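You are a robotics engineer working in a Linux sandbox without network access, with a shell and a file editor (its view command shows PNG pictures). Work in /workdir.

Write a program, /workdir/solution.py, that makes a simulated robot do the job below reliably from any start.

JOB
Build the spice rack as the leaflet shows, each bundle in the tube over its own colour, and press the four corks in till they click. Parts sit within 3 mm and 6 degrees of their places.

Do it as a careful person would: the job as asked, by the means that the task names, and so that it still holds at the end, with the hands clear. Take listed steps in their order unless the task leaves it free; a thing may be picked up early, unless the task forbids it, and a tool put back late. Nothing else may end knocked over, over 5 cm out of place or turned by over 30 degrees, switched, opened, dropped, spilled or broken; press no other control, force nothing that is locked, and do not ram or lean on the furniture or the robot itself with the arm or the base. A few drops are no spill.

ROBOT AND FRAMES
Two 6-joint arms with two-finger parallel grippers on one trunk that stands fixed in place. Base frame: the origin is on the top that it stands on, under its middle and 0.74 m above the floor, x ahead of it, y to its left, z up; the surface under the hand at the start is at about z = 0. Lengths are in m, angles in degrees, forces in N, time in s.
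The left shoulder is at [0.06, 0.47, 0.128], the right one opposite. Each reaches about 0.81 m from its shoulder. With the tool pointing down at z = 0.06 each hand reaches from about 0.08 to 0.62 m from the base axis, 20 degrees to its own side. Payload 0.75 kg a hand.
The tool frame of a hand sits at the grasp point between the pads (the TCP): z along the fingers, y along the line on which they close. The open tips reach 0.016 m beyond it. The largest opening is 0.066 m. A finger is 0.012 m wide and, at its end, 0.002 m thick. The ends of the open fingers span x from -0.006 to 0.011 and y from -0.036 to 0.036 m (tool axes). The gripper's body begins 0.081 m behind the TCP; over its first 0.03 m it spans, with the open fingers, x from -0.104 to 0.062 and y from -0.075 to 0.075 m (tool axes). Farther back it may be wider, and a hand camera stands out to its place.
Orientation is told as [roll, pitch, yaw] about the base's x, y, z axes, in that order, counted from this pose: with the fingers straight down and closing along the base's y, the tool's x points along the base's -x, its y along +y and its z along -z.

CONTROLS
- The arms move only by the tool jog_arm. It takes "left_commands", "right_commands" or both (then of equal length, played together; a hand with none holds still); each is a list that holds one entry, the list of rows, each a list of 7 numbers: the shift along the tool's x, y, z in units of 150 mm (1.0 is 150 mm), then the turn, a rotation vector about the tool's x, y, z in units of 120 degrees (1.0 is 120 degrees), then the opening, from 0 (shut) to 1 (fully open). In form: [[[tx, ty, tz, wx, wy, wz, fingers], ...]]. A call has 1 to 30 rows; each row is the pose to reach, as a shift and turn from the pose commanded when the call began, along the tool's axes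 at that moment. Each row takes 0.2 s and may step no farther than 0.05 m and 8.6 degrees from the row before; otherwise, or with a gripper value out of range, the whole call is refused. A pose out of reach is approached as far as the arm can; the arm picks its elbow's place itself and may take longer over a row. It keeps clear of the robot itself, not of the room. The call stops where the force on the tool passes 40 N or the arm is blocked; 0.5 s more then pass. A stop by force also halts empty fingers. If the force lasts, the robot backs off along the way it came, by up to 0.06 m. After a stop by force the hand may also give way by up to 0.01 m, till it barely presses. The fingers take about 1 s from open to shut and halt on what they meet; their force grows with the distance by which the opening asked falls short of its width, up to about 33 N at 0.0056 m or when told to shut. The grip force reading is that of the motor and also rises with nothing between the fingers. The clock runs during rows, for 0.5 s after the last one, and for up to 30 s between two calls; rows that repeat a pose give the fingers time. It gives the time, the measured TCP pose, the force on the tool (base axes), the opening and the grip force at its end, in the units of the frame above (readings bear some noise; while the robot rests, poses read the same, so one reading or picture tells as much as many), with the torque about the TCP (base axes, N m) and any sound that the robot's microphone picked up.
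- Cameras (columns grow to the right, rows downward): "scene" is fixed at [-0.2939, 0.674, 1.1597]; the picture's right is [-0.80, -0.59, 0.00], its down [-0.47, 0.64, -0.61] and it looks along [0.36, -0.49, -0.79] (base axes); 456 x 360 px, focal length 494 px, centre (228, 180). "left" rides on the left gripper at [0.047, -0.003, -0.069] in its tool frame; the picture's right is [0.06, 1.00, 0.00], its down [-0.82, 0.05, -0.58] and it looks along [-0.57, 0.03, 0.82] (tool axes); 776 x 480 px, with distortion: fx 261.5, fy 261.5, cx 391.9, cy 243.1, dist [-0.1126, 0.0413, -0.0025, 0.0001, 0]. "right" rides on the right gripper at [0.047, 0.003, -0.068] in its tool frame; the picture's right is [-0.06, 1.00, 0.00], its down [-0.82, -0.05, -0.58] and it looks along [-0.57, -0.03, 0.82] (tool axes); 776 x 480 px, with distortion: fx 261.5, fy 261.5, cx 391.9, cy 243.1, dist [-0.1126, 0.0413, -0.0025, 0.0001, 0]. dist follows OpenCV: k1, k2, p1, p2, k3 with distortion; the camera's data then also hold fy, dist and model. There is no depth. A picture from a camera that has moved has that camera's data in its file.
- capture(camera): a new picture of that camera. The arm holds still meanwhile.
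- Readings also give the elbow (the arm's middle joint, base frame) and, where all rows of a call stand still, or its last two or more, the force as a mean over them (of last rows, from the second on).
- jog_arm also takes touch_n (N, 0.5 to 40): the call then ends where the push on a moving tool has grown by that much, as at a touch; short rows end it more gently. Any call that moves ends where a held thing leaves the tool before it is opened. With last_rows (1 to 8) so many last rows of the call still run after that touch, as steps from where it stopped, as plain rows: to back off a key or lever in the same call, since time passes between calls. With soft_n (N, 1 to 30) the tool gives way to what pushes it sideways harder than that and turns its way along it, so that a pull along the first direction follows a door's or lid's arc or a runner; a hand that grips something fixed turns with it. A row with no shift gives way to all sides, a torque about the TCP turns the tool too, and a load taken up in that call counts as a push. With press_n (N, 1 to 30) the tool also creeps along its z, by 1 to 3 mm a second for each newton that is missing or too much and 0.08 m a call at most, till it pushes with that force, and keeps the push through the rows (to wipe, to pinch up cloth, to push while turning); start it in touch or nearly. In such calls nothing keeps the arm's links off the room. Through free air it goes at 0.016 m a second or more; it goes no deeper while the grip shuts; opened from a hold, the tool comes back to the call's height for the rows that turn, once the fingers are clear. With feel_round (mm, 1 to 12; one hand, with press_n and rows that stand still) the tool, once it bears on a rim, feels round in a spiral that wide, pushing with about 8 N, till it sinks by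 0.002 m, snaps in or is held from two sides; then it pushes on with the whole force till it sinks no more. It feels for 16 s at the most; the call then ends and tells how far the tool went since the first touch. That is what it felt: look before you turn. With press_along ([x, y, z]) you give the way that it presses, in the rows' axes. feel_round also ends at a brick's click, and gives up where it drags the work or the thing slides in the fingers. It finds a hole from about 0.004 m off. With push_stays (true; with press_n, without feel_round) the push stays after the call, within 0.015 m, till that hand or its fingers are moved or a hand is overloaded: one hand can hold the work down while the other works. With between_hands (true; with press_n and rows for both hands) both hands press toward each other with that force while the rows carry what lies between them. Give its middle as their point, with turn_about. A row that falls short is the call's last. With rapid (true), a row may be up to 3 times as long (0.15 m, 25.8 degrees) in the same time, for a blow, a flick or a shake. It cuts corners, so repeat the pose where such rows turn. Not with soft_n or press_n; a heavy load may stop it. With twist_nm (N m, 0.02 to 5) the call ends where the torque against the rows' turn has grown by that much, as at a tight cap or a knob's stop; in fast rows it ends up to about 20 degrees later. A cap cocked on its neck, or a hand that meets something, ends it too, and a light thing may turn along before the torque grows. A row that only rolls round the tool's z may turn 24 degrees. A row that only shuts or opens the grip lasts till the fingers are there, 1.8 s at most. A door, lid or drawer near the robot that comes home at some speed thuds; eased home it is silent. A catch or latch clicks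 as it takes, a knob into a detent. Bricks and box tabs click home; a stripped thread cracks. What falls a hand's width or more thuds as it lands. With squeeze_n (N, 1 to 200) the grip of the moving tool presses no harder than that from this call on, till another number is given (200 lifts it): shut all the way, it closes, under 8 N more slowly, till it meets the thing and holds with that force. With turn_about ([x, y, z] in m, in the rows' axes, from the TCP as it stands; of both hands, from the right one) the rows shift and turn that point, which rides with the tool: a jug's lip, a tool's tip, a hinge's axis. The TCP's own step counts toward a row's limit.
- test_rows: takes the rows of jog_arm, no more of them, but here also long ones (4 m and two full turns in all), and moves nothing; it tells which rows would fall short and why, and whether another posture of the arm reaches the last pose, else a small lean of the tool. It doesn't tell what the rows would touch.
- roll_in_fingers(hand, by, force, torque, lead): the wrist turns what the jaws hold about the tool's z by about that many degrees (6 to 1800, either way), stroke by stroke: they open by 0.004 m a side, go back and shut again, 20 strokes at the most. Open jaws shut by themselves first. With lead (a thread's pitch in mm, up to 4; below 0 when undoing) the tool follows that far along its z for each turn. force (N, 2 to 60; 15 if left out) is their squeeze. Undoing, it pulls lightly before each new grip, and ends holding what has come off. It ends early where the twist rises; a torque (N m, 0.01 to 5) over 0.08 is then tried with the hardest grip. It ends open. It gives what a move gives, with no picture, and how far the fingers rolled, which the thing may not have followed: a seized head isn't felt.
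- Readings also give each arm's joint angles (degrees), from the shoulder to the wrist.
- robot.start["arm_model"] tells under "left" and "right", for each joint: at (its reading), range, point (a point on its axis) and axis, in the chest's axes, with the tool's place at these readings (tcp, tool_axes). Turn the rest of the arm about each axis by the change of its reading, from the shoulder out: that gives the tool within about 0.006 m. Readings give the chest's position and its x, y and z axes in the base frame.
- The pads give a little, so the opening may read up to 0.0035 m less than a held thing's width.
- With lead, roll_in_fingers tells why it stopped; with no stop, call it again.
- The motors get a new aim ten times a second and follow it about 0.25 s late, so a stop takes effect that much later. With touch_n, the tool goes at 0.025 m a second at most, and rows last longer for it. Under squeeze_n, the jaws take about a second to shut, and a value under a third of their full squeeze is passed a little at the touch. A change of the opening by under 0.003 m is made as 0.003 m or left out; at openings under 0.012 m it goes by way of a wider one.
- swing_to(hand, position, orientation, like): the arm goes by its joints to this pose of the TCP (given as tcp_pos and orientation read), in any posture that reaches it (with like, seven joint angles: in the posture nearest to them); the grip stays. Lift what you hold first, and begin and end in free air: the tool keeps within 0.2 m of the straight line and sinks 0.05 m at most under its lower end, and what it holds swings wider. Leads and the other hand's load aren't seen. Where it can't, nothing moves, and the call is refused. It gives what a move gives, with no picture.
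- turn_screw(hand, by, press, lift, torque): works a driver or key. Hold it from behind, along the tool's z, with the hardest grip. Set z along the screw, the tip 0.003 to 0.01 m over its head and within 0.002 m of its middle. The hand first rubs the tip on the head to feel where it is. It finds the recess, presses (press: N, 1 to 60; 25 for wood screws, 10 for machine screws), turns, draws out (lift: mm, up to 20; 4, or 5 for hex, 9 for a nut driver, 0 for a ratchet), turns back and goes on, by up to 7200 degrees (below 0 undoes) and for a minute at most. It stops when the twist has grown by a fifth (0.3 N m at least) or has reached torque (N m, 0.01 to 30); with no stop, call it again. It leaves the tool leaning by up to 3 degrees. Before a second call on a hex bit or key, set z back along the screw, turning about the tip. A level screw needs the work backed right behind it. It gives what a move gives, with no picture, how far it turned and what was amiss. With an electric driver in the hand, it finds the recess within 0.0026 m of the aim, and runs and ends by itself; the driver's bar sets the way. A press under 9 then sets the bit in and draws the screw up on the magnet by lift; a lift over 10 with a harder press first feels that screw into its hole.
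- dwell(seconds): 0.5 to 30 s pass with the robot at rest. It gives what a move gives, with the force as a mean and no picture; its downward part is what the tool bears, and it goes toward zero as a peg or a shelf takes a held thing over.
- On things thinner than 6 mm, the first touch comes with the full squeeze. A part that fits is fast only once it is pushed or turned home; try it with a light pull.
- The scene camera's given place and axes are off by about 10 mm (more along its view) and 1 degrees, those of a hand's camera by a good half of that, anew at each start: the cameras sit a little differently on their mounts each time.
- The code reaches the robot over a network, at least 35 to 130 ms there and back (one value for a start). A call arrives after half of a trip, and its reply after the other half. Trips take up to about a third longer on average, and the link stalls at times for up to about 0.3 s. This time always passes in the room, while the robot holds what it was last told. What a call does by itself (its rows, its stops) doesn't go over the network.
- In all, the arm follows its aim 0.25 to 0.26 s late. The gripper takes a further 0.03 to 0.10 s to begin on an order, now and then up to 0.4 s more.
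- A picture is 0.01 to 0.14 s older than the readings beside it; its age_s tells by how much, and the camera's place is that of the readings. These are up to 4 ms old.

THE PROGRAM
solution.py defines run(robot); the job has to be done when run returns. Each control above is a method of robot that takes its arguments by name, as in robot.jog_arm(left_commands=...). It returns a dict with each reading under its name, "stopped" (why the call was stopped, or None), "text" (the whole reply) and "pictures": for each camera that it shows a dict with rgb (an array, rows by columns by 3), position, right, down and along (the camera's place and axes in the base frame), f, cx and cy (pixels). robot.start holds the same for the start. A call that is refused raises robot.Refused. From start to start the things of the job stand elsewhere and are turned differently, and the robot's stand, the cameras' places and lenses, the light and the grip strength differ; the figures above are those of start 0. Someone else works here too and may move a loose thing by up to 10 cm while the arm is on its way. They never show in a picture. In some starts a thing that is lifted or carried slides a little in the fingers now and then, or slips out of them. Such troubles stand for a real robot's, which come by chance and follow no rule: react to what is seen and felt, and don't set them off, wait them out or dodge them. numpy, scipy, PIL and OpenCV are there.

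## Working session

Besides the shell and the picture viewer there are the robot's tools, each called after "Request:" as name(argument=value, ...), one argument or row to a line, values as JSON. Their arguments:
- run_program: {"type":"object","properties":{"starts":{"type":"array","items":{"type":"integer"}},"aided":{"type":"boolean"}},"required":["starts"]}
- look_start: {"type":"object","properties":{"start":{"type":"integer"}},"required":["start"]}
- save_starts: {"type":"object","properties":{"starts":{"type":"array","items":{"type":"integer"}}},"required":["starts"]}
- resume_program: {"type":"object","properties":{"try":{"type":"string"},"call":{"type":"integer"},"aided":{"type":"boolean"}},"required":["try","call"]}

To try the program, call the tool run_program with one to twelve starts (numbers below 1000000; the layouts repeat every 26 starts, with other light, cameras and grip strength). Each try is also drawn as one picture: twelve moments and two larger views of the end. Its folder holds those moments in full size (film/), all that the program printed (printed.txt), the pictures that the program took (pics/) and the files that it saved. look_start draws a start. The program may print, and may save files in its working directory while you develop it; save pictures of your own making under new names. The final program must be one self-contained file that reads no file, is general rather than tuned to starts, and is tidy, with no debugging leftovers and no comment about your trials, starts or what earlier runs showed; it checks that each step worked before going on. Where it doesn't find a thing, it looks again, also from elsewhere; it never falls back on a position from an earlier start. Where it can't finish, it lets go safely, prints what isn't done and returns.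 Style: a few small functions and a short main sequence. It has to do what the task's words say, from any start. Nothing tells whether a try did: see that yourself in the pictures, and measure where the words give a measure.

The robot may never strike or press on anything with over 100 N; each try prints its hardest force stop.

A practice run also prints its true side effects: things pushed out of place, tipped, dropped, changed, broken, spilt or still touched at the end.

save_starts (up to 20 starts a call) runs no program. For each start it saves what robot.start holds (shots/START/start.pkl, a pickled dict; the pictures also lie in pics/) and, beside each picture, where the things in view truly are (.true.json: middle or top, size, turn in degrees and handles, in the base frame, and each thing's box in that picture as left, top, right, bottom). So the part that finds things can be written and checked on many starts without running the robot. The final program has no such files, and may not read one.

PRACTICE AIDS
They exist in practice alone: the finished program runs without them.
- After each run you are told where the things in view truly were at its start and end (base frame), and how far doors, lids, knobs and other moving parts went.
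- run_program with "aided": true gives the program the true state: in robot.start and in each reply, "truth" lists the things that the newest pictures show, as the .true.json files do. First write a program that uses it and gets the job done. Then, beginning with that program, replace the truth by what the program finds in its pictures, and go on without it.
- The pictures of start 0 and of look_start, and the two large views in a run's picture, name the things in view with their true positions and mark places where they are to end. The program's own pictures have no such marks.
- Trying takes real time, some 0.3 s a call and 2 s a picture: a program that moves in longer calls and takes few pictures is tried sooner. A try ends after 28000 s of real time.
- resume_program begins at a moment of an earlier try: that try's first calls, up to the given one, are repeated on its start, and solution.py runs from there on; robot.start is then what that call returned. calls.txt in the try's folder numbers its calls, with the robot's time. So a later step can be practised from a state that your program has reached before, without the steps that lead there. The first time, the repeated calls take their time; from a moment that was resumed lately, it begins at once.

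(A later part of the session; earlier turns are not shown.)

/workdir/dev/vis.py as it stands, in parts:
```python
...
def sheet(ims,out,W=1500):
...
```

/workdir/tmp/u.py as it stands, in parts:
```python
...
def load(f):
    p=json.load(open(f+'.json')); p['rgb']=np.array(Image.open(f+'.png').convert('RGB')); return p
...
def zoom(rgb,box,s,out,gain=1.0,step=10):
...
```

View /workdir/start0/pics/000_scene.png

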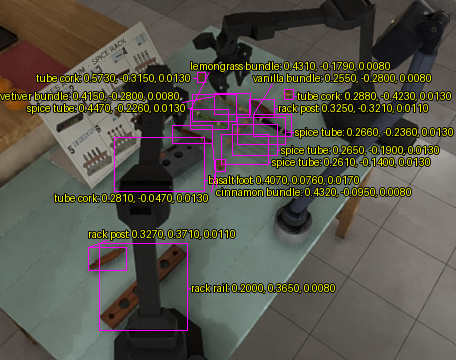

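```bash
cd /workdir; cat tmp/lay.py tmp/u.py tmp/mont.py; python tmp/lay.py | head -70; cat shots/0/pics/000_scene.true.json | head -c 2500; ls runs/004_start0/pics | wc -l
```

```text
import json,glob,pickle
for s in range(26):
    th={}
    for c in ['scene','left','right']:
        for t in json.load(open(f'shots/{s}/pics/000_{c}.true.json'))['things']:
            th[(t['name'],tuple(t['centre']))]=t
    st=pickle.load(open(f'shots/{s}/start.pkl','rb'))
    print('---',s,len(th),st['left_tcp_pos'],st['right_tcp_pos'],st['pictures']['scene']['position'], st['arm_model']['left']['point'][1],st['arm_model']['right']['point'][1],st['chest position'])
    print('; '.join(f"{k[0].replace(' bundle','').replace('spice ','').replace('rack ','').replace('tube cork','cork').replace('basalt ','')} {t['centre'][0]:.2f},{t['centre'][1]:.2f},{t['yaw']:.0f}" +('' if t['tilt'] in(0,90) else f" tilt{t['tilt']}") for k,t in sorted(th.items())))
import numpy as np, cv2, json, pickle
from scipy.spatial.transform import Rotation as Rot
from scipy.optimize import least_squares
from PIL import Image
np.set_printoptions(precision=4,suppress=True,linewidth=170)
R0=np.diag([-1.,1,-1])
def Rof(o): return Rot.from_euler('xyz',o,degrees=True).as_matrix()@R0
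def T(R,p):
    M=np.eye(4); M[:3,:3]=R; M[:3,3]=p; return M
def camT(p):
    R=np.c_[p['right'],p['down'],p['along']]; u,s,v=np.linalg.svd(R); return T(u@v,p['position'])
def toolT(r,h): return T(Rof(r[h+'_orientation']),r[h+'_tcp_pos'])
def K(p): return np.array([[p['f'],0,p['cx']],[0,p.get('fy',p['f']),p['cy']],[0,0,1.]])
def load(f):
    p=json.load(open(f+'.json')); p['rgb']=np.array(Image.open(f+'.png').convert('RGB')); return p
def proj(p,C,X):
    X=(np.asarray(X,float).reshape(-1,3)-C[:3,3])@C[:3,:3]
    return cv2.projectPoints(X,np.zeros(3),np.zeros(3),K(p),np.array(p.get('dist',np.zeros(5)),float))[0][:,0]
def zoom(rgb,box,s,out,gain=1.0,step=10):
    x0,y0,x1,y1=box
    im=cv2.resize(np.clip(rgb[y0:y1,x0:x1]*gain,0,255).astype(np.uint8),None,fx=s,fy=s,interpolation=cv2.INTER_CUBIC)
    for x in range((x0//step+1)*step,x1,step):
        cv2.line(im,(int((x-x0+.5)*s),0),(int((x-x0+.5)*s),8),(255,255,0),1)
        if x%(step*2)==0: cv2.putText(im,str(x),(int((x-x0+.5)*s)-10,20),0,.35,(255,255,0))
    for y in range((y0//step+1)*step,y1,step):
        cv2.line(im,(0,int((y-y0+.5)*s)),(8,int((y-y0+.5)*s)),(255,255,0),1)
        if y%(step*2)==0: cv2.putText(im,str(y),(10,int((y-y0+.5)*s)+4),0,.35,(255,255,0))
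    if out: Image.fromarray(im).save(out)
    return im
from scipy.ndimage import map_coordinates
def circle(c,r,n=40,ax=2):
    a=np.arange(n)*2*np.pi/n; P=np.zeros((n,3)); i,j=[k for k in range(3) if k!=ax]
    P[:,i]=r*np.cos(a); P[:,j]=r*np.sin(a); Tn=np.zeros((n,3)); Tn[:,i]=-np.sin(a); Tn[:,j]=np.cos(a)
    return P+c,Tn
def seg(a,b,n=20,t0=.05,t1=.95):
    a,b=np.array(a,float),np.array(b,float); t=np.linspace(t0,t1,n)[:,None]
    return a+t*(b-a),np.tile((b-a)/np.linalg.norm(b-a),(n,1))
def pose6(x): return T(Rot.from_rotvec(x[:3]).as_matrix(),x[3:6])
def find_edges(img,uv,nn,rng):
    s=np.arange(-rng,rng+.01,.25)
    Q=uv[:,None]+s[None,:,None]*nn[:,None]
    V=np.stack([map_coordinates(img[...,c],[Q[...,1],Q[...,0]],order=3,mode='nearest') for c in range(3)],-1)
    g=np.linalg.norm(V[:,4:]-V[:,:-4],axis=2); ss=s[2:-2]
    k=np.clip(g.argmax(1),1,len(ss)-2); i=np.arange(len(k))
    a,b,c=g[i,k-1],g[i,k],g[i,k+1]
    return ss[k]+.25*np.clip((a-c)/(2*(a-2*b+c)-1e-9),-1,1), b
def gfit(pics,model,x0,rngs=(6,4,3,2,2),prior=None,thr=5):
    """model(x,k)->(C,P,Tn)"""
    x=np.array(x0,float)
    ims=[cv2.GaussianBlur(p['rgb'].astype(np.float32),(0,0),.6) for p in pics]
    for rng in rngs:
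        obs=[]
        for k,p in enumerate(pics):
            C,P,Tn=model(x,k); uv=proj(p,C,P); t=proj(p,C,P+1e-4*Tn)-uv; t/=np.linalg.norm(t,axis=1)[:,None]
            nn=np.c_[t[:,1],-t[:,0]]; d,g=find_edges(ims[k],uv,nn,rng)
            ok=(g>thr)&(uv[:,0]>3)&(uv[:,0]<772)&(uv[:,1]>3)&(uv[:,1]<476)
            if 'mask' in p: ok&=~p['mask'][np.clip(uv[:,1].astype(int),0,479),np.clip(uv[:,0].astype(int),0,775)]
            obs.append((uv+d[:,None]*nn,nn,ok))
        def res(x):
            r=[]
            for k,p in enumerate(pics):
                C,P,Tn=model(x,k); q,nn,ok=obs[k]; r.append((((proj(p,C,P)-q)*nn).sum(1))[ok])
            if prior: r.append(prior(x))
            return np.concatenate(r)
        s=least_squares(res,x,loss='cauchy',f_scale=max(.3,rng/8),x_scale=1e-3); x=s.x
    print('med res',np.median(abs(s.fun)),len(s.fun))
    return x
def draw(p,C,P,box,s=4,gain=1.8):
    im=zoom(p['rgb'],box,s,None,gain)
    for u,v in proj(p,C,P): cv2.circle(im,(int((u-box[0]+.5)*s),int((v-box[1]+.5)*s)),1,(0,255,255),-1)
    return im
def pnp(p,X,uv):
    ok,r,t=cv2.solvePnP(np.array(X,float),np.array(uv,float),K(p),np.array(p['dist'],float),flags=cv2.SOLVEPNP_SQPNP)
    C=np.linalg.inv(T(cv2.Rodrigues(r)[0],t[:,0])); return np.r_[Rot.from_matrix(C[:3,:3]).as_rotvec(),C[:3,3]]
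import sys
from PIL import Image, ImageDraw
def mont(files,out,cols=2,scale=1.0,crop=None):
    ims=[Image.open(f).convert('RGB') for f in files]
    if crop: ims=[i.crop(crop) for i in ims]
    w,h=int(ims[0].width*scale),int(ims[0].height*scale)
    W=Image.new('RGB',(w*cols,h*((len(ims)+cols-1)//cols)))
    for i,(im,f) in enumerate(zip(ims,files)):
        im=im.resize((w,h),Image.LANCZOS); ImageDraw.Draw(im).text((3,3),f.split('/')[-1],fill='yellow')
        W.paste(im,(w*(i%cols),h*(i//cols)))
    W.save(out)
if __name__=='__main__':
    import argparse
    a=argparse.ArgumentParser(); a.add_argument('f',nargs='+'); a.add_argument('-o',default='tmp/m.png'); a.add_argument('-c',type=int,default=2); a.add_argument('-s',type=float,default=1); a.add_argument('-k')
    a=a.parse_args(); mont(a.f,a.o,a.c,a.s,tuple(map(int,a.k.split(','))) if a.k else None)
--- 0 16 [0.3427, 0.0903, 0.2232] [0.3216, -0.1487, 0.2238] [-0.2939  0.674   1.1597] [0.06, 0.47, 0.0] [0.06, -0.47, 0.0] [0.0001, 0.0, 0.1282]
foot 0.41,0.08,79; cinnamon 0.43,-0.10,100; lemongrass 0.43,-0.18,95; post 0.33,-0.32,-96; post 0.33,0.37,-18; rail 0.20,0.36,-92; tube 0.26,-0.14,91; tube 0.27,-0.19,90; tube 0.27,-0.24,94; tube 0.45,-0.23,91; cork 0.28,-0.05,-81; cork 0.29,-0.42,30; cork 0.30,0.25,-159; cork 0.57,-0.32,51; vanilla 0.26,-0.28,90; vetiver 0.41,-0.28,90
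--- 1 16 [0.3445, 0.0839, 0.2235] [0.3507, -0.2283, 0.2254] [-0.4515  0.7449  0.9402] [0.06, 0.47, 0.0] [0.06, -0.47, 0.0] [-0.0, -0.0001, 0.1281]
foot 0.29,-0.03,73; cinnamon 0.38,-0.19,90; lemongrass 0.39,-0.23,90; post 0.18,-0.37,-99; post 0.25,0.23,6; rail 0.14,0.15,-81; tube 0.21,-0.29,88; tube 0.21,-0.24,90; tube 0.21,-0.20,90; tube 0.41,-0.28,87; cork 0.17,-0.13,134; cork 0.19,0.32,-144; cork 0.35,0.17,1; cork 0.53,-0.32,121; vanilla 0.20,-0.33,90; vetiver 0.41,-0.35,61
--- 2 16 [0.3218, 0.1485, 0.2244] [0.3383, -0.1045, 0.2237] [-0.4971  0.8152  1.5155] [0.06, 0.47, 0.0] [0.06, -0.47, 0.0] [0.0, 0.0, 0.1281]
foot 0.35,0.01,-171; cinnamon 0.43,-0.09,89; lemongrass 0.43,-0.13,90; post 0.22,-0.28,88; post 0.29,0.36,-1; rail 0.20,0.40,-89; tube 0.24,-0.19,93; tube 0.25,-0.09,89; tube 0.27,-0.14,90; tube 0.44,-0.17,89; cork 0.21,0.18,-19; cork 0.30,-0.43,-52; cork 0.40,0.42,101; cork 0.56,-0.21,-65; vanilla 0.26,-0.23,88; vetiver 0.42,-0.22,89
--- 3 16 [0.3507, 0.0508, 0.223] [0.359, -0.2145, 0.2244] [-0.744   1.0219  1.0945] [0.06, 0.47, 0.0] [0.06, -0.47, 0.0] [-0.0001, 0.0, 0.128]
foot 0.31,0.02,-108; cinnamon 0.42,-0.17,102; lemongrass 0.43,-0.23,90; post 0.28,-0.36,-91; post 0.30,0.30,0; rail 0.21,0.33,-93; tube 0.20,-0.17,83; tube 0.27,-0.28,90; tube 0.27,-0.24,90; tube 0.47,-0.28,98; cork 0.38,0.21,44; cork 0.40,-0.43,91; cork 0.45,-0.08,174; cork 0.54,-0.35,114; vanilla 0.25,-0.33,88; vetiver 0.42,-0.34,84
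--- 4 16 [0.3457, 0.0794, 0.2234] [0.3562, -0.2184, 0.2246] [-0.3042  0.8139  1.4635] [0.06, 0.47, 0.0] [0.06, -0.47, 0.0] [-0.0001, -0.0001, 0.128]
foot 0.35,-0.03,-159; cinnamon 0.43,-0.24,90; lemongrass 0.43,-0.28,90; post 0.23,-0.43,86; post 0.27,0.25,-29; rail 0.32,0.12,-176; tube 0.26,-0.34,88; tube 0.27,-0.29,90; tube 0.35,-0.19,91; tube 0.45,-0.33,90; cork 0.22,-0.22,75; cork 0.30,0.37,149; cork 0.38,-0.51,-136; cork 0.59,-0.42,157; vanilla 0.22,-0.38,89; vetiver 0.45,-0.39,101
--- 5 16 [0.2899, 0.0168, 0.2219] [0.2946, -0.1966, 0.2793] [-0.4126  0.8633  1.4209] [0.06, 0.47, 0.0] [0.06, -0.47, 0.0] [0.0001, -0.0001, 0.128]
foot 0.30,-0.02,-90; cinnamon 0.38,-0.20,91; lemongrass 0.39,-0.24,88; post 0.22,0.26,19; post 0.23,-0.41,-127; rail 0.33,0.30,78; tube 0.20,-0.19,92; tube 0.21,-0.28,90; tube 0.21,-0.24,90; tube 0.40,-0.28,90; cork 0.21,0.01,-54; cork 0.32,-0.43,164; cork 0.40,0.05,105; cork 0.49,-0.34,28; vanilla 0.19,-0.33,82; vetiver 0.38,-0.33,85
--- 6 16 [0.3531, 0.0355, 0.2259] [0.3433, -0.2823, 0.2826] [-0.5572 -1.0054  1.3432] [0.06, 0.47, 0.0] [0.06, -0.47, 0.0] [0.0, 0.0, 0.1282]
foot 0.33,-0.04,-176; cinnamon 0.43,-0.25,92; lemongrass 0.43,-0.28,89; post 0.21,-0.44,-98; post 0.38,0.28,0; rail 0.20,0.22,-83; tube 0.22,-0.28,91; tube 0.27,-0.33,90; tube 0.30,-0.17,108; tube 0.46,-0.32,92; cork 0.28,0.27,101; cork 0.34,0.09,12; cork 0.39,-0.45,175; cork 0.56,-0.42,76; vanilla 0.26,-0.37,89; vetiver 0.45,-0.38,88
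--- 7 16 [0.3381, 0.1061, 0.2244] [0.3322, -0.1218, 0.2245] [-0.5244 -0.7978  0.8874] [0.06, 0.47, 0.0] [0.06, -0.47, 0.0] [-0.0002, 0.0001, 0.1281]
foot 0.30,0.04,23; cinnamon 0.43,-0.12,85; lemongrass 0.43,-0.18,90; post 0.32,-0.34,105; post 0.34,0.34,2; rail 0.20,0.38,-90; tube 0.24,-0.12,91; tube 0.26,-0.24,90; tube 0.27,-0.19,90; tube 0.44,-0.24,95; cork 0.25,0.25,154; cork 0.32,-0.48,144; cork 0.41,0.22,-114; cork 0.58,-0.28,110; vanilla 0.26,-0.28,90; vetiver 0.47,-0.30,98
--- 8 16 [0.351, 0.0512, 0.2219] [0.3747, -0.2733, 0.224] [-0.3796 -0.6686  1.0701] [0.06, 0.47, 0.0] [0.06, -0.47, 0.0] [-0.0, 0.0, 0.128]
foot 0.38,-0.02,-75; cinnamon 0.43,-0.19,90; lemongrass 0.44,-0.23,94; post 0.28,-0.42,120; post 0.36,0.30,-20; rail 0.22,0.07,-106; tube 0.22,-0.28,91; tube 0.24,-0.19,89; tube 0.27,-0.24,90; tube 0.44,-0.29,91; cork 0.34,0.18,24; cork 0.39,0.17,-143; cork 0.51,-0.39,63; cork 0.55,-0.29,-90; vanilla 0.20,-0.34,105; vetiver 0.41,-0.33,90
--- 9 16 [0.2912, 0.2025, 0.3018] [0.2811, -0.0696, 0.2758] [-0.3369 -0.9938  1.3141] [0.06, 0.47, 0.0] [0.06, -0.47, 0.0] [-0.0, 0.0002, 0.1279]
foot 0.29,0.07,85; cinnamon 0.43,-0.07,87; lemongrass 0.44,-0.13,90; post 0.23,-0.30,-119; post 0.37,0.42,-17; rail 0.21,0.45,-90; tube 0.27,-0.18,90; tube 0.27,-0.14,90; tube 0.27,-0.10,90; tube 0.44,-0.19,88; cork 0.33,0.24,-87; cork 0.36,-0.34,-166; cork 0.40,0.01,-142; cork 0.57,-0.24,-3; vanilla 0.26,-0.22,93; vetiver 0.43,-0.23,89
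--- 10 16 [0.3341, 0.1176, 0.2244] [0.3587, -0.2152, 0.2251] [-0.5995 -0.8642  1.41  ] [0.06, 0.47, 0.0] [0.06, -0.47, 0.0] [-0.0, 0.0002, 0.128]
foot 0.39,-0.06,-117; cinnamon 0.42,-0.23,79; lemongrass 0.43,-0.28,90; post 0.27,-0.45,122; post 0.30,0.19,2; rail 0.20,0.26,-93; tube 0.20,-0.19,100; tube 0.26,-0.34,87; tube 0.27,-0.29,90; tube 0.45,-0.33,92; cork 0.25,-0.12,-8; cork 0.37,0.36,-158; cork 0.41,0.13,160; cork 0.54,-0.41,-20; vanilla 0.24,-0.39,93; vetiver 0.41,-0.43,112
--- 11 16 [0.3407, 0.0989, 0.223] [0.3042, -0.182, 0.2784] [-0.411  -0.8633  1.3884] [0.06, 0.47, 0.0] [0.06, -0.47, 0.0] [0.0001, 0.0001, 0.1282]
foot 0.33,0.02,-88; cinnamon 0.43,-0.14,90; lemongrass 0.45,-0.18,97; post 0.21,0.34,30; post 0.26,-0.36,-121; rail 0.41,0.32,120; tube 0.21,-0.24,87; tube 0.27,-0.19,90; tube 0.27,-0.15,90; tube 0.46,-0.24,93; cork 0.26,0.20,51; cork 0.37,-0.41,-102; cork 0.48,0.02,120; cork 0.59,-0.27,136; vanilla 0.24,-0.29,93; vetiver 0.45,-0.31,100
--- 12 16 [0.33, 0.1291, 0.2234] [0.3076, -0.177, 0.2767] [-0.7187  1.1312  1.0587] [0.06, 0.47, 0.0] [0.06, -0.47, 0.0] [-0.0001, -0.0001, 0.128]
foot 0.36,0.03,-93; cinnamon 0.43,-0.14,90; lemongrass 0.43,-0.18,96; post 0.25,-0.34,-177; post 0.27,0.24,5; rail 0.19,0.39,-87; tube 0.20,-0.10,81; tube 0.26,-0.17,91; tube 0.27,-0.23,90; tube 0.46,-0.23,91; cork 0.27,0.10,180; cork 0.33,-0.40,84; cork 0.35,0.29,-136; cork 0.54,-0.28,70; vanilla 0.22,-0.27,88; vetiver 0.42,-0.28,99
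--- 13 16 [0.3305, 0.1282, 0.224] [0.3211, -0.1494, 0.2237] [-0.1809 -0.6426  1.2237] [0.06, 0.47, 0.0] [0.06, -0.47, 0.0] [-0.0001, 0.0001, 0.128]
foot 0.33,0.03,84; cinnamon 0.44,-0.14,92; lemongrass 0.43,-0.18,90; post 0.28,0.23,28; post 0.28,-0.33,-103; rail 0.20,0.29,-90; tube 0.27,-0.23,90; tube 0.27,-0.19,90; tube 0.27,-0.14,87; tube 0.46,-0.23,86; cork 0.23,-0.43,-61; cork 0.31,0.31,-178; cork 0.45,0.11,-22; cork 0.53,-0.28,-75; vanilla 0.26,-0.28,90; vetiver 0.42,-0.31,103
--- 14 16 [0.3454, 0.2358, 0.2248] [0.3472, -0.0701, 0.2227] [-0.2072  0.8494  1.1504] [0.06, 0.47, 0.0] [0.06, -0.47, 0.0] [-0.0001, 0.0, 0.1279]
foot 0.36,0.10,-141; cinnamon 0.42,-0.06,99; lemongrass 0.43,-0.13,90; post 0.28,-0.27,-97; post 0.28,0.32,-7; rail 0.20,0.41,-98; tube 0.24,-0.08,103; tube 0.27,-0.18,90; tube 0.27,-0.14,90; tube 0.46,-0.18,88; cork 0.24,-0.38,-180; cork 0.34,0.38,177; cork 0.35,0.30,-63; cork 0.59,-0.23,-155; vanilla 0.26,-0.23,90; vetiver 0.41,-0.25,114
--- 15 16 [0.3397, 0.1005, 0.223] [0.3146, -0.1625, 0.2247] [-0.167   0.8112  1.0586] [0.06, 0.47, 0.0] [0.06, -0.47, 0.0] [-0.0001, -0.0, 0.128]
foot 0.35,-0.03,-166; cinnamon 0.43,-0.20,106; lemongrass 0.43,-0.28,90; post 0.27,0.15,-2; post 0.32,-0.45,121; rail 0.19,0.23,-98; tube 0.26,-0.23,92; tube 0.27,-0.33,90; tube 0.27,-0.29,90; tube 0.45,-0.33,86; cork 0.32,-0.15,101; cork 0.38,0.35,-20; cork 0.41,0.28,-176; cork 0.53,-0.42,-1; vanilla 0.24,-0.38,86; vetiver 0.42,-0.39,91
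--- 16 16 [0.3366, 0.1106, 0.2226] [0.3157, -0.161, 0.2241] [-0.7964  1.0984  1.0662] [0.06, 0.47, 0.0] [0.06, -0.47, 0.0] [-0.0001, -0.0002, 0.1281]
foot 0.32,0.05,-122; cinnamon 0.43,-0.13,89; lemongrass 0.43,-0.18,90; post 0.19,-0.32,80; post 0.26,0.33,3; rail 0.19,0.38,-94; tube 0.23,-0.15,90; tube 0.27,-0.23,90; tube 0.27,-0.19,90; tube 0.47,-0.22,91; cork 0.29,-0.35,40; cork 0.36,0.29,-114; cork 0.47,-0.04,-119; cork 0.58,-0.30,169; vanilla 0.26,-0.28,90; vetiver 0.44,-0.32,68
--- 17 16 [0.3678, 0.2001, 0.2242] [0.2664, -0.1139, 0.2803] [ 0.0861 -0.7184  0.7479] [0.06, 0.47, 0.0] [0.06, -0.47, 0.0] [-0.0001, -0.0003, 0.1279]
foot 0.34,0.05,27; cinnamon 0.42,-0.11,69; lemongrass 0.43,-0.18,90; post 0.29,0.38,7; post 0.34,-0.34,102; rail 0.21,0.31,-87; tube 0.20,-0.14,91; tube 0.27,-0.23,90; tube 0.27,-0.19,90; tube 0.46,-0.23,93; cork 0.20,-0.37,168; cork 0.29,0.23,36; cork 0.39,0.23,-10; cork 0.59,-0.27,98; vanilla 0.22,-0.28,90; vetiver 0.45,-0.28,84
--- 18 16 [0.3266, 0.1385, 0.2243] [0.33, -0.1294, 0.248] [-0.0063  0.5503  0.9253] [0.06, 0.47, 0.0] [0.06, -0.47, 0.0] [0.0, 0.0, 0.128]
foot 0.29,0.01,-17; cinnamon 0.42,-0.12,101; lemongrass 0.43,-0.19,86; post 0.28,-0.33,104; post 0.29,0.38,30; rail 0.21,0.32,-88; tube 0.22,-0.12,87; tube 0.22,-0.23,87; tube 0.27,-0.19,90; tube 0.43,-0.24,88; cork 0.23,-0.39,-92; cork 0.26,0.13,-112; cork 0.40,0.18,35; cork 0.58,-0.26,131; vanilla 0.25,-0.28,90; vetiver 0.43,-0.28,92
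--- 19 16 [0.3293, 0.1301, 0.2236] [0.3306, -0.1265, 0.2234] [-0.3478 -1.07    1.2966] [0.06, 0.47, 0.0] [0.06, -0.47, 0.0] [-0.0001, -0.0001, 0.1281]
foot 0.32,0.05,-82; cinnamon 0.44,-0.14,93; lemongrass 0.43,-0.18,90; post 0.28,-0.37,88; post 0.36,0.38,-18; rail 0.19,0.34,-90; tube 0.26,-0.24,88; tube 0.27,-0.19,90; tube 0.27,-0.14,87; tube 0.44,-0.22,93; cork 0.37,-0.40,114; cork 0.41,0.24,-68; cork 0.42,0.13,101; cork 0.59,-0.29,-10; vanilla 0.24,-0.32,88; vetiver 0.46,-0.32,95
--- 20 16 [0.324, 0.1433, 0.224] [0.3254, -0.1397, 0.2243] [-0.1558 -0.8246  1.0535] [0.06, 0.47, 0.0] [0.06, -0.47, 0.0] [-0.0001, 0.0001, 0.128]
foot 0.40,0.04,89; cinnamon 0.41,-0.13,96; lemongrass 0.43,-0.19,92; post 0.25,-0.35,120; post 0.29,0.23,11; rail 0.20,0.40,-89; tube 0.24,-0.14,90; tube 0.27,-0.19,90; tube 0.27,-0.23,88; tube 0.45,-0.23,90; cork 0.26,-0.05,108; cork 0.27,0.06,86; cork 0.40,-0.38,25; cork 0.55,-0.31,-169; vanilla 0.22,-0.28,94; vetiver 0.42,-0.30,86
--- 21 16 [0.3156, 0.1617, 0.2251] [0.2867, -0.0443, 0.2541] [-0.2221 -0.7594  0.9913] [0.06, 0.47, 0.0] [0.06, -0.47, 0.0] [-0.0001, -0.0001, 0.1282]
foot 0.29,0.11,175; cinnamon 0.44,-0.06,98; lemongrass 0.43,-0.13,90; post 0.21,-0.30,95; post 0.23,0.39,18; rail 0.31,0.46,-90; tube 0.25,0.03,89; tube 0.26,-0.19,94; tube 0.27,-0.14,90; tube 0.45,-0.18,90; cork 0.32,-0.34,72; cork 0.45,0.23,153; cork 0.46,0.04,11; cork 0.57,-0.19,-114; vanilla 0.36,-0.27,91; vetiver 0.41,-0.23,90
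--- 22 16 [0.2802, 0.0764, 0.2806] [0.3905, -0.2802, 0.2247] [-0.0431  0.963   1.0002] [0.06, 0.47, 0.0] [0.06, -0.47, 0.0] [-0.0, -0.0, 0.1281]
foot 0.31,-0.04,-41; cinnamon 0.42,-0.19,86; lemongrass 0.43,-0.23,90; post 0.23,-0.40,86; post 0.26,0.30,0; rail 0.20,0.32,-93; tube 0.25,-0.19,91; tube 0.27,-0.28,90; tube 0.27,-0.24,90; tube 0.45,-0.28,88; cork 0.26,-0.46,12; cork 0.31,0.17,164; cork 0.33,0.29,-31; cork 0.59,-0.30,-161; vanilla 0.24,-0.35,80; vetiver 0.41,-0.37,102
--- 23 16 [0.3581, 0.2167, 0.2248] [0.3527, -0.037, 0.2225] [-0.597  -0.8739  1.2694] [0.06, 0.47, 0.0] [0.06, -0.47, 0.0] [0.0002, -0.0, 0.1279]
foot 0.25,0.11,7; cinnamon 0.38,-0.05,105; lemongrass 0.39,-0.13,90; post 0.18,0.36,6; post 0.25,-0.28,71; rail 0.19,0.24,2; tube 0.18,-0.05,95; tube 0.21,-0.14,90; tube 0.22,-0.18,89; tube 0.41,-0.18,92; cork 0.23,0.00,9; cork 0.26,0.38,-169; cork 0.37,-0.35,-29; cork 0.53,-0.21,64; vanilla 0.20,-0.23,90; vetiver 0.39,-0.25,95
--- 24 16 [0.3187, 0.1557, 0.2234] [0.2749, -0.0929, 0.2664] [-0.2274 -0.7622  1.0562] [0.06, 0.47, 0.0] [0.06, -0.47, 0.0] [-0.0, 0.0001, 0.1278]
foot 0.36,0.05,-95; cinnamon 0.42,-0.13,81; lemongrass 0.43,-0.18,88; post 0.21,0.25,-11; post 0.30,-0.33,-92; rail 0.35,0.34,-90; tube 0.20,-0.06,86; tube 0.27,-0.23,90; tube 0.27,-0.19,90; tube 0.45,-0.23,94; cork 0.27,0.18,-171; cork 0.30,-0.40,88; cork 0.43,0.23,-163; cork 0.56,-0.30,13; vanilla 0.24,-0.27,90; vetiver 0.42,-0.28,83
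--- 25 16 [0.3268, 0.137, 0.2237] [0.3316, -0.1251, 0.2226] [-0.1463  0.7721  1.2036] [0.06, 0.47, 0.0] [0.06, -0.47, 0.0] [-0.0001, 0.0001, 0.128]
foot 0.35,0.04,-102; cinnamon 0.43,-0.13,85; lemongrass 0.43,-0.17,88; post 0.25,-0.35,-109; post 0.40,0.25,11; rail 0.20,0.40,-92; tube 0.27,-0.19,90; tube 0.27,-0.15,90; tube 0.27,-0.24,91; tube 0.47,-0.23,87; cork 0.29,0.32,148; cork 0.35,-0.41,55; cork 0.47,0.09,152; cork 0.57,-0.31,136; vanilla 0.23,-0.30,89; vetiver 0.44,-0.31,108
{"time_s": 0.0, "things": [{"name": "basalt foot", "centre": [0.407, 0.076, 0.017], "size": [0.26, 0.084, 0.033], "yaw": 79.0, "tilt": 0, "foot_top_z": [0.0, 0.033], "box": [114, 137, 204, 191]}, {"name": "rack post", "centre": [0.327, 0.371, 0.011], "size": [0.021, 0.021, 0.1], "yaw": -18.0, "tilt": 90, "foot_top_z": [0.0, 0.021], "box": [88, 247, 126, 270]}, {"name": "rack post", "centre": [0.325, -0.321, 0.011], "size": [0.021, 0.021, 0.1], "yaw": -96.0, "tilt": 90, "foot_top_z": [0.0, 0.021], "box": [249, 99, 274, 117]}, {"name": "rack rail", "centre": [0.2, 0.365, 0.008], "size": [0.26, 0.046, 0.015], "yaw": -92.0, "tilt": 0, "foot_top_z": [0.0, 0.015], "box": [99, 243, 187, 330]}, {"name": "spice tube", "centre": [0.266, -0.236, 0.013], "size": [0.026, 0.026, 0.16], "yaw": 94.0, "tilt": 90, "foot_top_z": [0.0, 0.026], "box": [237, 117, 285, 144]}, {"name": "spice tube", "centre": [0.265, -0.19, 0.013], "size": [0.026, 0.026, 0.16], "yaw": 90.0, "tilt": 90, "foot_top_z": [0.0, 0.026], "box": [232, 124, 277, 155]}, {"name": "spice tube", "centre": [0.261, -0.14, 0.013], "size": [0.026, 0.026, 0.16], "yaw": 91.0, "tilt": 90, "foot_top_z": [0.0, 0.026], "box": [221, 134, 268, 164]}, {"name": "spice tube", "centre": [0.447, -0.226, 0.013], "size": [0.026, 0.026, 0.16], "yaw": 91.0, "tilt": 90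, "foot_top_z": [0.0, 0.026], "box": [192, 94, 236, 121]}, {"name": "vanilla bundle", "centre": [0.255, -0.28, 0.008], "size": [0.016, 0.016, 0.136], "yaw": 90.0, "tilt": 90, "foot_top_z": [0.0, 0.016], "box": [253, 114, 291, 136]}, {"name": "cinnamon bundle", "centre": [0.432, -0.095, 0.008], "size": [0.016, 0.016, 0.136], "yaw": 100.0, "tilt": 90, "foot_top_z": [0.0, 0.016], "box": [172, 125, 212, 143]}, {"name": "lemongrass bundle", "centre": [0.431, -0.179, 0.008], "size": [0.016, 0.016, 0.136], "yaw": 95.0, "tilt": 90, "foot_top_z": [0.0, 0.016], "box": [190, 109, 228, 129]}, {"name": "vetiver bundle", "centre": [0.415, -0.28, 0.008], "size": [0.016, 0.016, 0.136], "yaw": 90.0, "tilt": 90, "foot_top_z": [0.0, 0.016], "box": [214, 93, 250, 114]}, {"name": "tube cork", "centre": [0.288, -0.423, 0.013], "size": [0.029, 0.029, 0.026], "yaw": 30.0, "tilt": 0, "foot_top_z": [0.0, 0.026], "box": [284, 89, 293, 99]}, {"name": "tube cork", "centre": [0.573, -0.315, 0.013], "size": [0.029, 0.029, 0.026], "yaw": 51.0, "tilt": 0, "foot_top_z": [0.0, 0.026], "box": [197, 72, 205, 82]}, {"name": "tube cork", "centre": [0.299, 0.254, 0.013], "size": [0.029, 0.029, 0.026], "yaw"44
```

```bash
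cd /workdir; ls runs/004_start0/pics | head -50; cat runs/004_start0/printed.txt | head -40; python tmp/mont.py $(ls runs/004_start0/pics/*.png | head -22) -c 4 -s 0.5 -o tmp/m.png
```

```text
000_left.json
000_left.png
000_right.json
000_right.png
000_scene.json
000_scene.png
002_right.json
002_right.png
004_left.json
004_left.png
006_left.json
006_left.png
008_left.json
008_left.png
011_left.json
011_left.png
013_left.json
013_left.png
015_left.json
015_left.png
017_left.json
017_left.png
020_left.json
020_left.png
022_left.json
022_left.png
024_left.json
024_left.png
027_right.json
027_right.png
029_right.json
029_right.png
031_right.json
031_right.png
033_right.json
033_right.png
036_right.json
036_right.png
074_right.json
074_right.png
077_right.json
077_right.png
079_right.json
079_right.png
/workdir/runs/004_start0 2 3.13.15 (main, Aug  5 2026, 12:25:43) [GCC 15.3.0] ['Refused', 'start']
<class 'list'> {'name': 'basalt foot', 'centre': [0.407, 0.076, 0.017], 'size': [0.26, 0.084, 0.033], 'yaw': 79.0, 'tilt': 0, 'foot_top_z': [0.0, 0.033]}
[0.27, -0.2, 0.2] [0, 0, 0] 1.2 [0.2718, -0.1989, 0.1907] [-1.4, 1.1, 0.2] [10.0, 10.2, 4.3] [51.9, -1.3, 0.0, 98.7, 0.1, 84.3, 51.7] None []
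taken
[0.38, 0.076, 0.16] [0, 0, -11] 2.3 [0.3782, 0.0757, 0.159] [0.4, 0.4, -10.8] [2.4, -3.0, 5.7] [51.1, 31.8, 0.0, 56.8, 0.0, 91.9, 40.3] None []
[0.38, 0.076, 0.09] [0, 0, -11] 3.4 [0.3788, 0.0753, 0.0886] [0.4, 0.4, -10.9] [2.7, -5.0, 5.6] [51.1, 33.4, 0.0, 67.6, 0.0, 79.5, 40.2] None []
[0.3, 0.076, 0.12] [0, -30, -11] 4.9 [0.3007, 0.0774, 0.1027] [2.0, -28.3, -11.5] [6.9, -15.4, -1.3] [68.9, 14.9, 0.0, 99.5, -30.5, 55.3, 73.3] None []
[0.36, 0.1, 0.22] [0, -50, 0] 6.1 [0.3574, 0.0982, 0.1959] [4.2, -48.3, -3.6] [-0.6, 0.5, -8.7] [68.5, 11.2, 0.0, 94.8, -51.0, 65.0, 85.7] None []
[0.3, 0.2, 0.2] [0, 0, 0] 8.0 [0.3019, 0.1973, 0.1881] [1.3, 0.8, 0.1] [9.0, -12.6, 2.0] [48.6, 2.4, 0.0, 94.7, -0.2, 84.3, 48.6] None []
[0.327, 0.371, 0.05] [0, 0, -18] 9.5 [0.325, 0.3699, 0.0428] [0.2, 1.7, -18.0] [11.2, -6.9, -1.6] [20.8, -1.0, 0.0, 129.4, -0.2, 53.3, 2.9] None []
[0.29, 0.254, 0.08] [0, 0, 0] 10.9 [0.2881, 0.2581, 0.0761] [0.6, 0.5, 0.1] [-9.0, 8.8, -2.5] [43.0, -0.7, 0.0, 121.4, -0.1, 60.1, 43.1] None []
[0.27, 0.254, 0.04] [0, -35, 0] 12.8 [0.2701, 0.2564, 0.0334] [1.6, -34.3, -0.5] [4.6, -10.3, -3.9] [65.9, -2.2, 0.0, 142.7, -55.1, 39.6, 109.7] None []
[0.25, 0.3, 0.2] [0, 0, 0] 14.7 [0.249, 0.3006, 0.1894] [1.5, 1.2, 0.1] [-0.5, -1.8, -7.8] [42.1, -18.0, 0.0, 116.2, -0.3, 83.7, 42.2] None []
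[0.2, 0.365, 0.12] [0, 0, 0] 16.1 [0.2002, 0.3646, 0.1188] [0.7, 0.7, 0.1] [6.9, -7.6, 3.4] [37.2, -31.3, 0.0, 140.2, -0.2, 72.2, 37.3] None []
[0.27, -0.19, 0.08] [0, 0, 90] 18.1 [0.2703, -0.1908, 0.0798] [0.1, 0.2, 89.5] [1.3, 1.4, 5.5] [53.0, 5.2, 0.0, 113.1, -0.1, 62.0, -36.5] None []
[0.32, -0.19, 0.05] [0, 0, 90] 19.0 [0.3143, -0.1938, 0.0459] [0.9, 1.0, 90.2] [-9.1, -9.5, 1.4] [47.4, 13.3, 0.0, 109.1, -0.1, 59.0, -42.8] None []
[0.21, -0.19, 0.05] [0, 0, 90] 20.2 [0.2111, -0.1914, 0.0421] [0.7, 1.5, 90.1] [6.1, 11.2, -0.3] [61.6, 4.5, 0.0, 122.5, -0.1, 54.6, -28.5] None []
[0.43, -0.13, 0.06] [0, 0, 90] 22.0 [0.4261, -0.1321, 0.0531] [0.6, 0.7, 90.0] [-14.5, -13.6, -2.1] [42.7, 33.7, 0.0, 74.1, -0.2, 73.2, -47.2] None []
[0.3, -0.3, 0.2] [0, 0, 0] 23.9 [0.3026, -0.2974, 0.1928] [-0.6, 0.8, 0.7] [10.3, 7.0, 2.6] [35.4, -10.5, 0.0, 108.5, 0.0, 83.0, 34.7] None []
x+1 24.7 [0.3017, -0.2982, 0.1924] [-0.7, 1.0, 0.4] [10.3, 8.0, 3.6] [35.4, -10.5, 0.0, 108.5, 0.0, 83.2, 34.9] None []
x+1 25.5 [0.3012, -0.2984, 0.1921] [-0.8, 1.0, 0.3] [11.2, 6.6, 2.8] [35.5, -10.6, 0.0, 108.6, 0.0, 83.2, 35.2] None []
x+1 26.3 [0.3005, -0.2987, 0.1928] [-0.7, 1.0, 0.2] [10.3, 7.3, 2.5] [35.5, -10.7, 0.0, 108.7, 0.0, 83.4, 35.2] None []
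x+1 27.0 [0.2996, -0.2991, 0.1925] [-0.8, 1.1, 0.2] [11.7, 6.7, 3.4] [35.5, -10.8, 0.0, 108.8, 0.0, 83.4, 35.2] None []
x+1 27.8 [0.2989, -0.299, 0.1931] [-0.7, 1.0, 0.2] [10.4, 6.9, 1.9] [35.6, -11.1, 0.0, 108.9, 0.0, 83.4, 35.3] None []
x+1 28.6 [0.2974, -0.2987, 0.193] [-0.8, 1.0, 0.2] [11.2, 7.7, 2.6] [35.8, -11.2, 0.0, 109.1, 0.0, 83.4, 35.5] None []
x+1 29.3 [0.2963, -0.2992, 0.193] [-0.8, 1.0, 0.2] [10.6, 6.6, 3.2] [35.9, -11.4, 0.0, 109.3, 0.0, 83.4, 35.6] None []
x+1 30.1 [0.2954, -0.2995, 0.193] [-0.7, 1.0, 0.2] [10.5, 7.7, 3.1] [35.9, -11.6, 0.0, 109.5, 0.0, 83.4, 35.7] None []
time_s: 30.1
left_tcp_pos: [0.1987, 0.3658, 0.1173]
left_orientation: [0.7, 0.7, 0.2]
left_force: [4.0, -4.1, -0.8]
left_wrist_torque: [0.07, 0.07, 0.0]
left_width: 0.0659
left_grasp_force: 0.0
left_joint angles: [37.1, -31.6, 0.0, 140.7, -0.1, 72.0, 37.3]
left_elbow: [-0.0251, 0.5341, 0.4151]
right_tcp_pos: [0.2954, -0.2995, 0.193]
right_orientation: [-0.7, 1.0, 0.2]
right_force: [10.5, 7.7, 3.1]
right_wrist_torque: [0.17, -0.24, 0.01]
```

View /workdir/tmp/m.png

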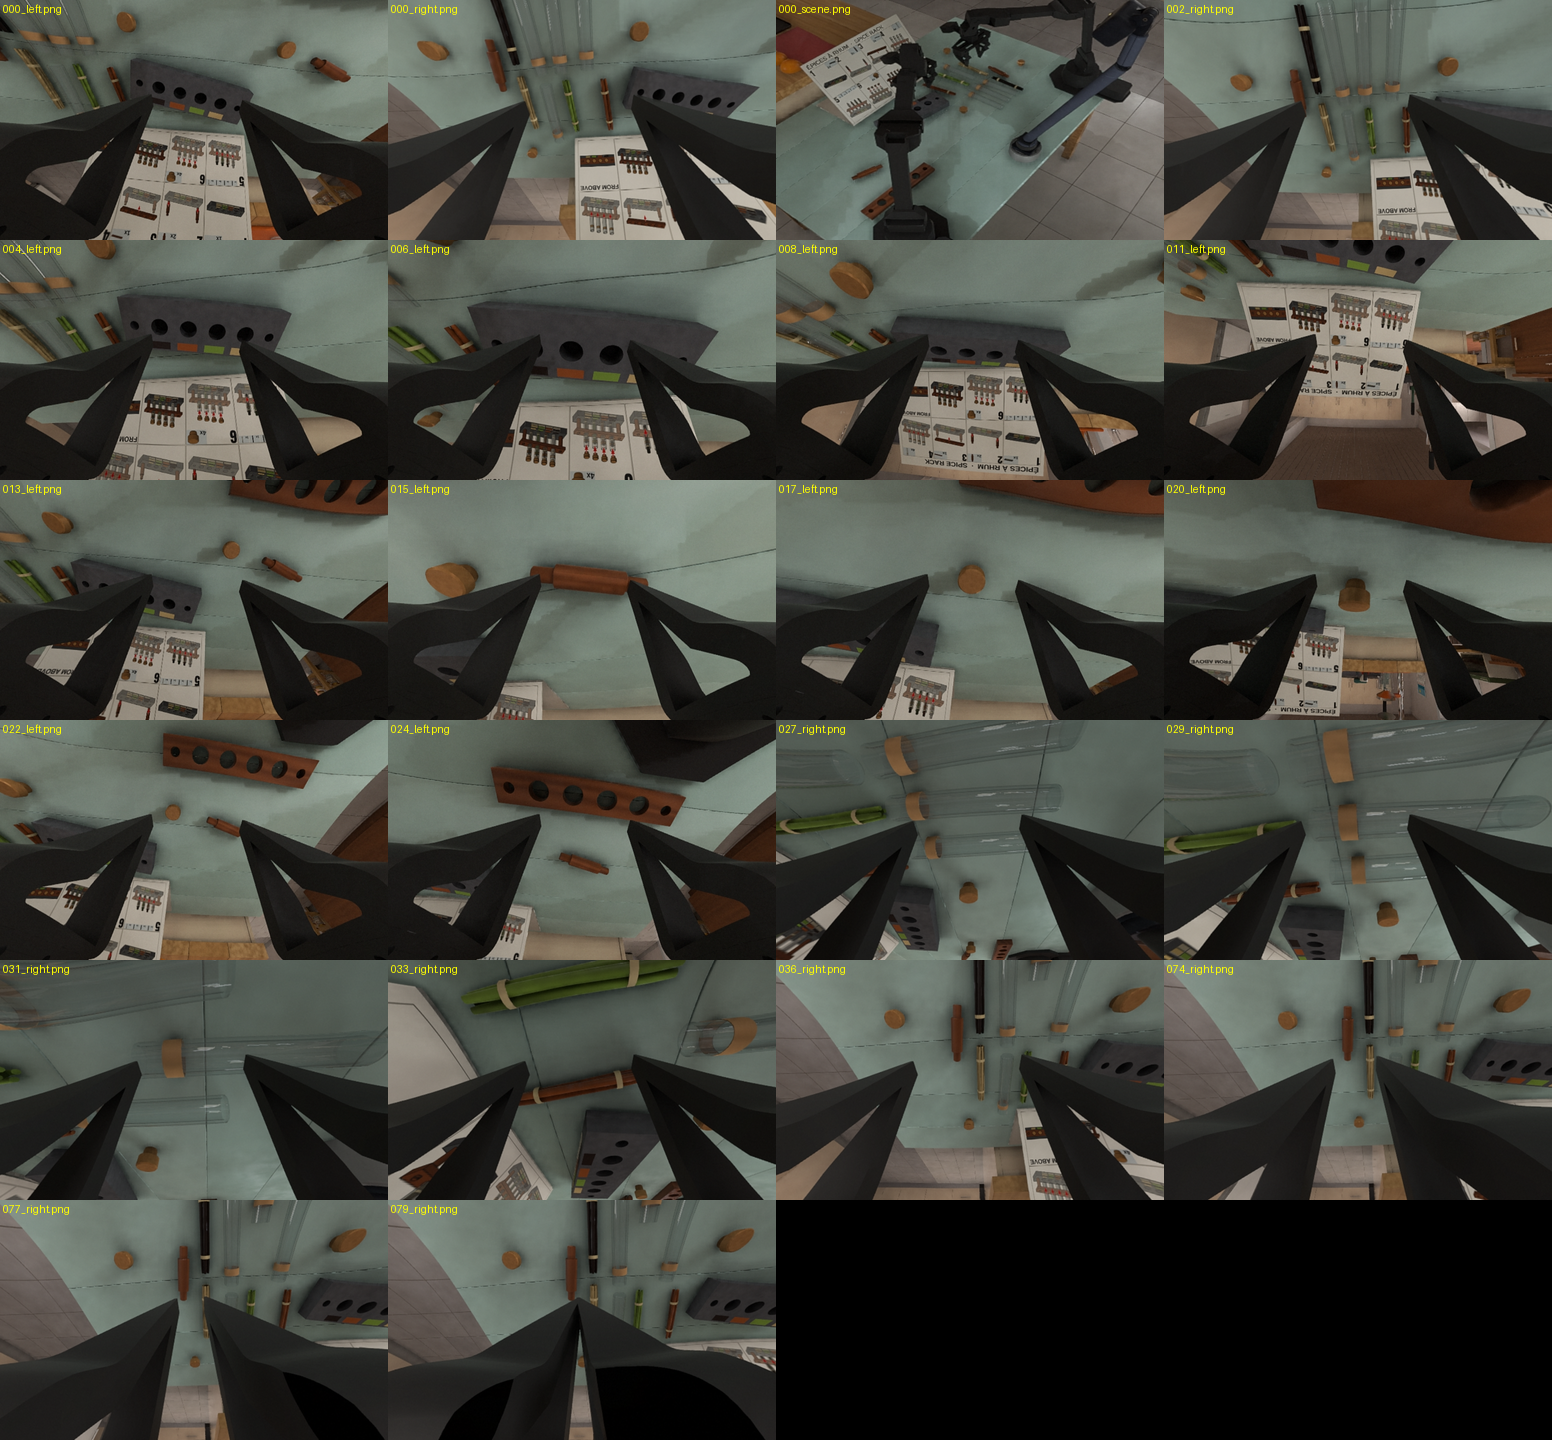

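```bash
cd /workdir; cat > tmp/a.py <<'E'
import sys; sys.path.insert(0,'dev'); sys.path.insert(0,'tmp')
from u import *
ims=[]
for f,box in (('008_left',(220,230,560,480)),('011_left',(130,70,530,330))):
    p=load('runs/004_start0/pics/'+f); x0,y0,x1,y1=box
    im=cv2.resize(np.clip(p['rgb'][y0:y1,x0:x1]*1.5,0,255).astype(np.uint8)[::-1,::-1],None,fx=3,fy=3,interpolation=cv2.INTER_CUBIC); ims.append(im)
from vis import sheet
sheet(ims,'tmp/m.png',1300)
ims=[]
for f,box in (('015_left',(260,140,540,260)),('020_left',(330,170,430,290)),('017_left',(340,150,440,250)),('031_right',(200,100,776,340))):
    p=load('runs/004_start0/pics/'+f); ims.append(zoom(p['rgb'],box,4 if f!='031_right' else 2.5,None,1.8))
sheet(ims,'tmp/m2.png',1500)
E
python tmp/a.py
```

```text
(no output)
```

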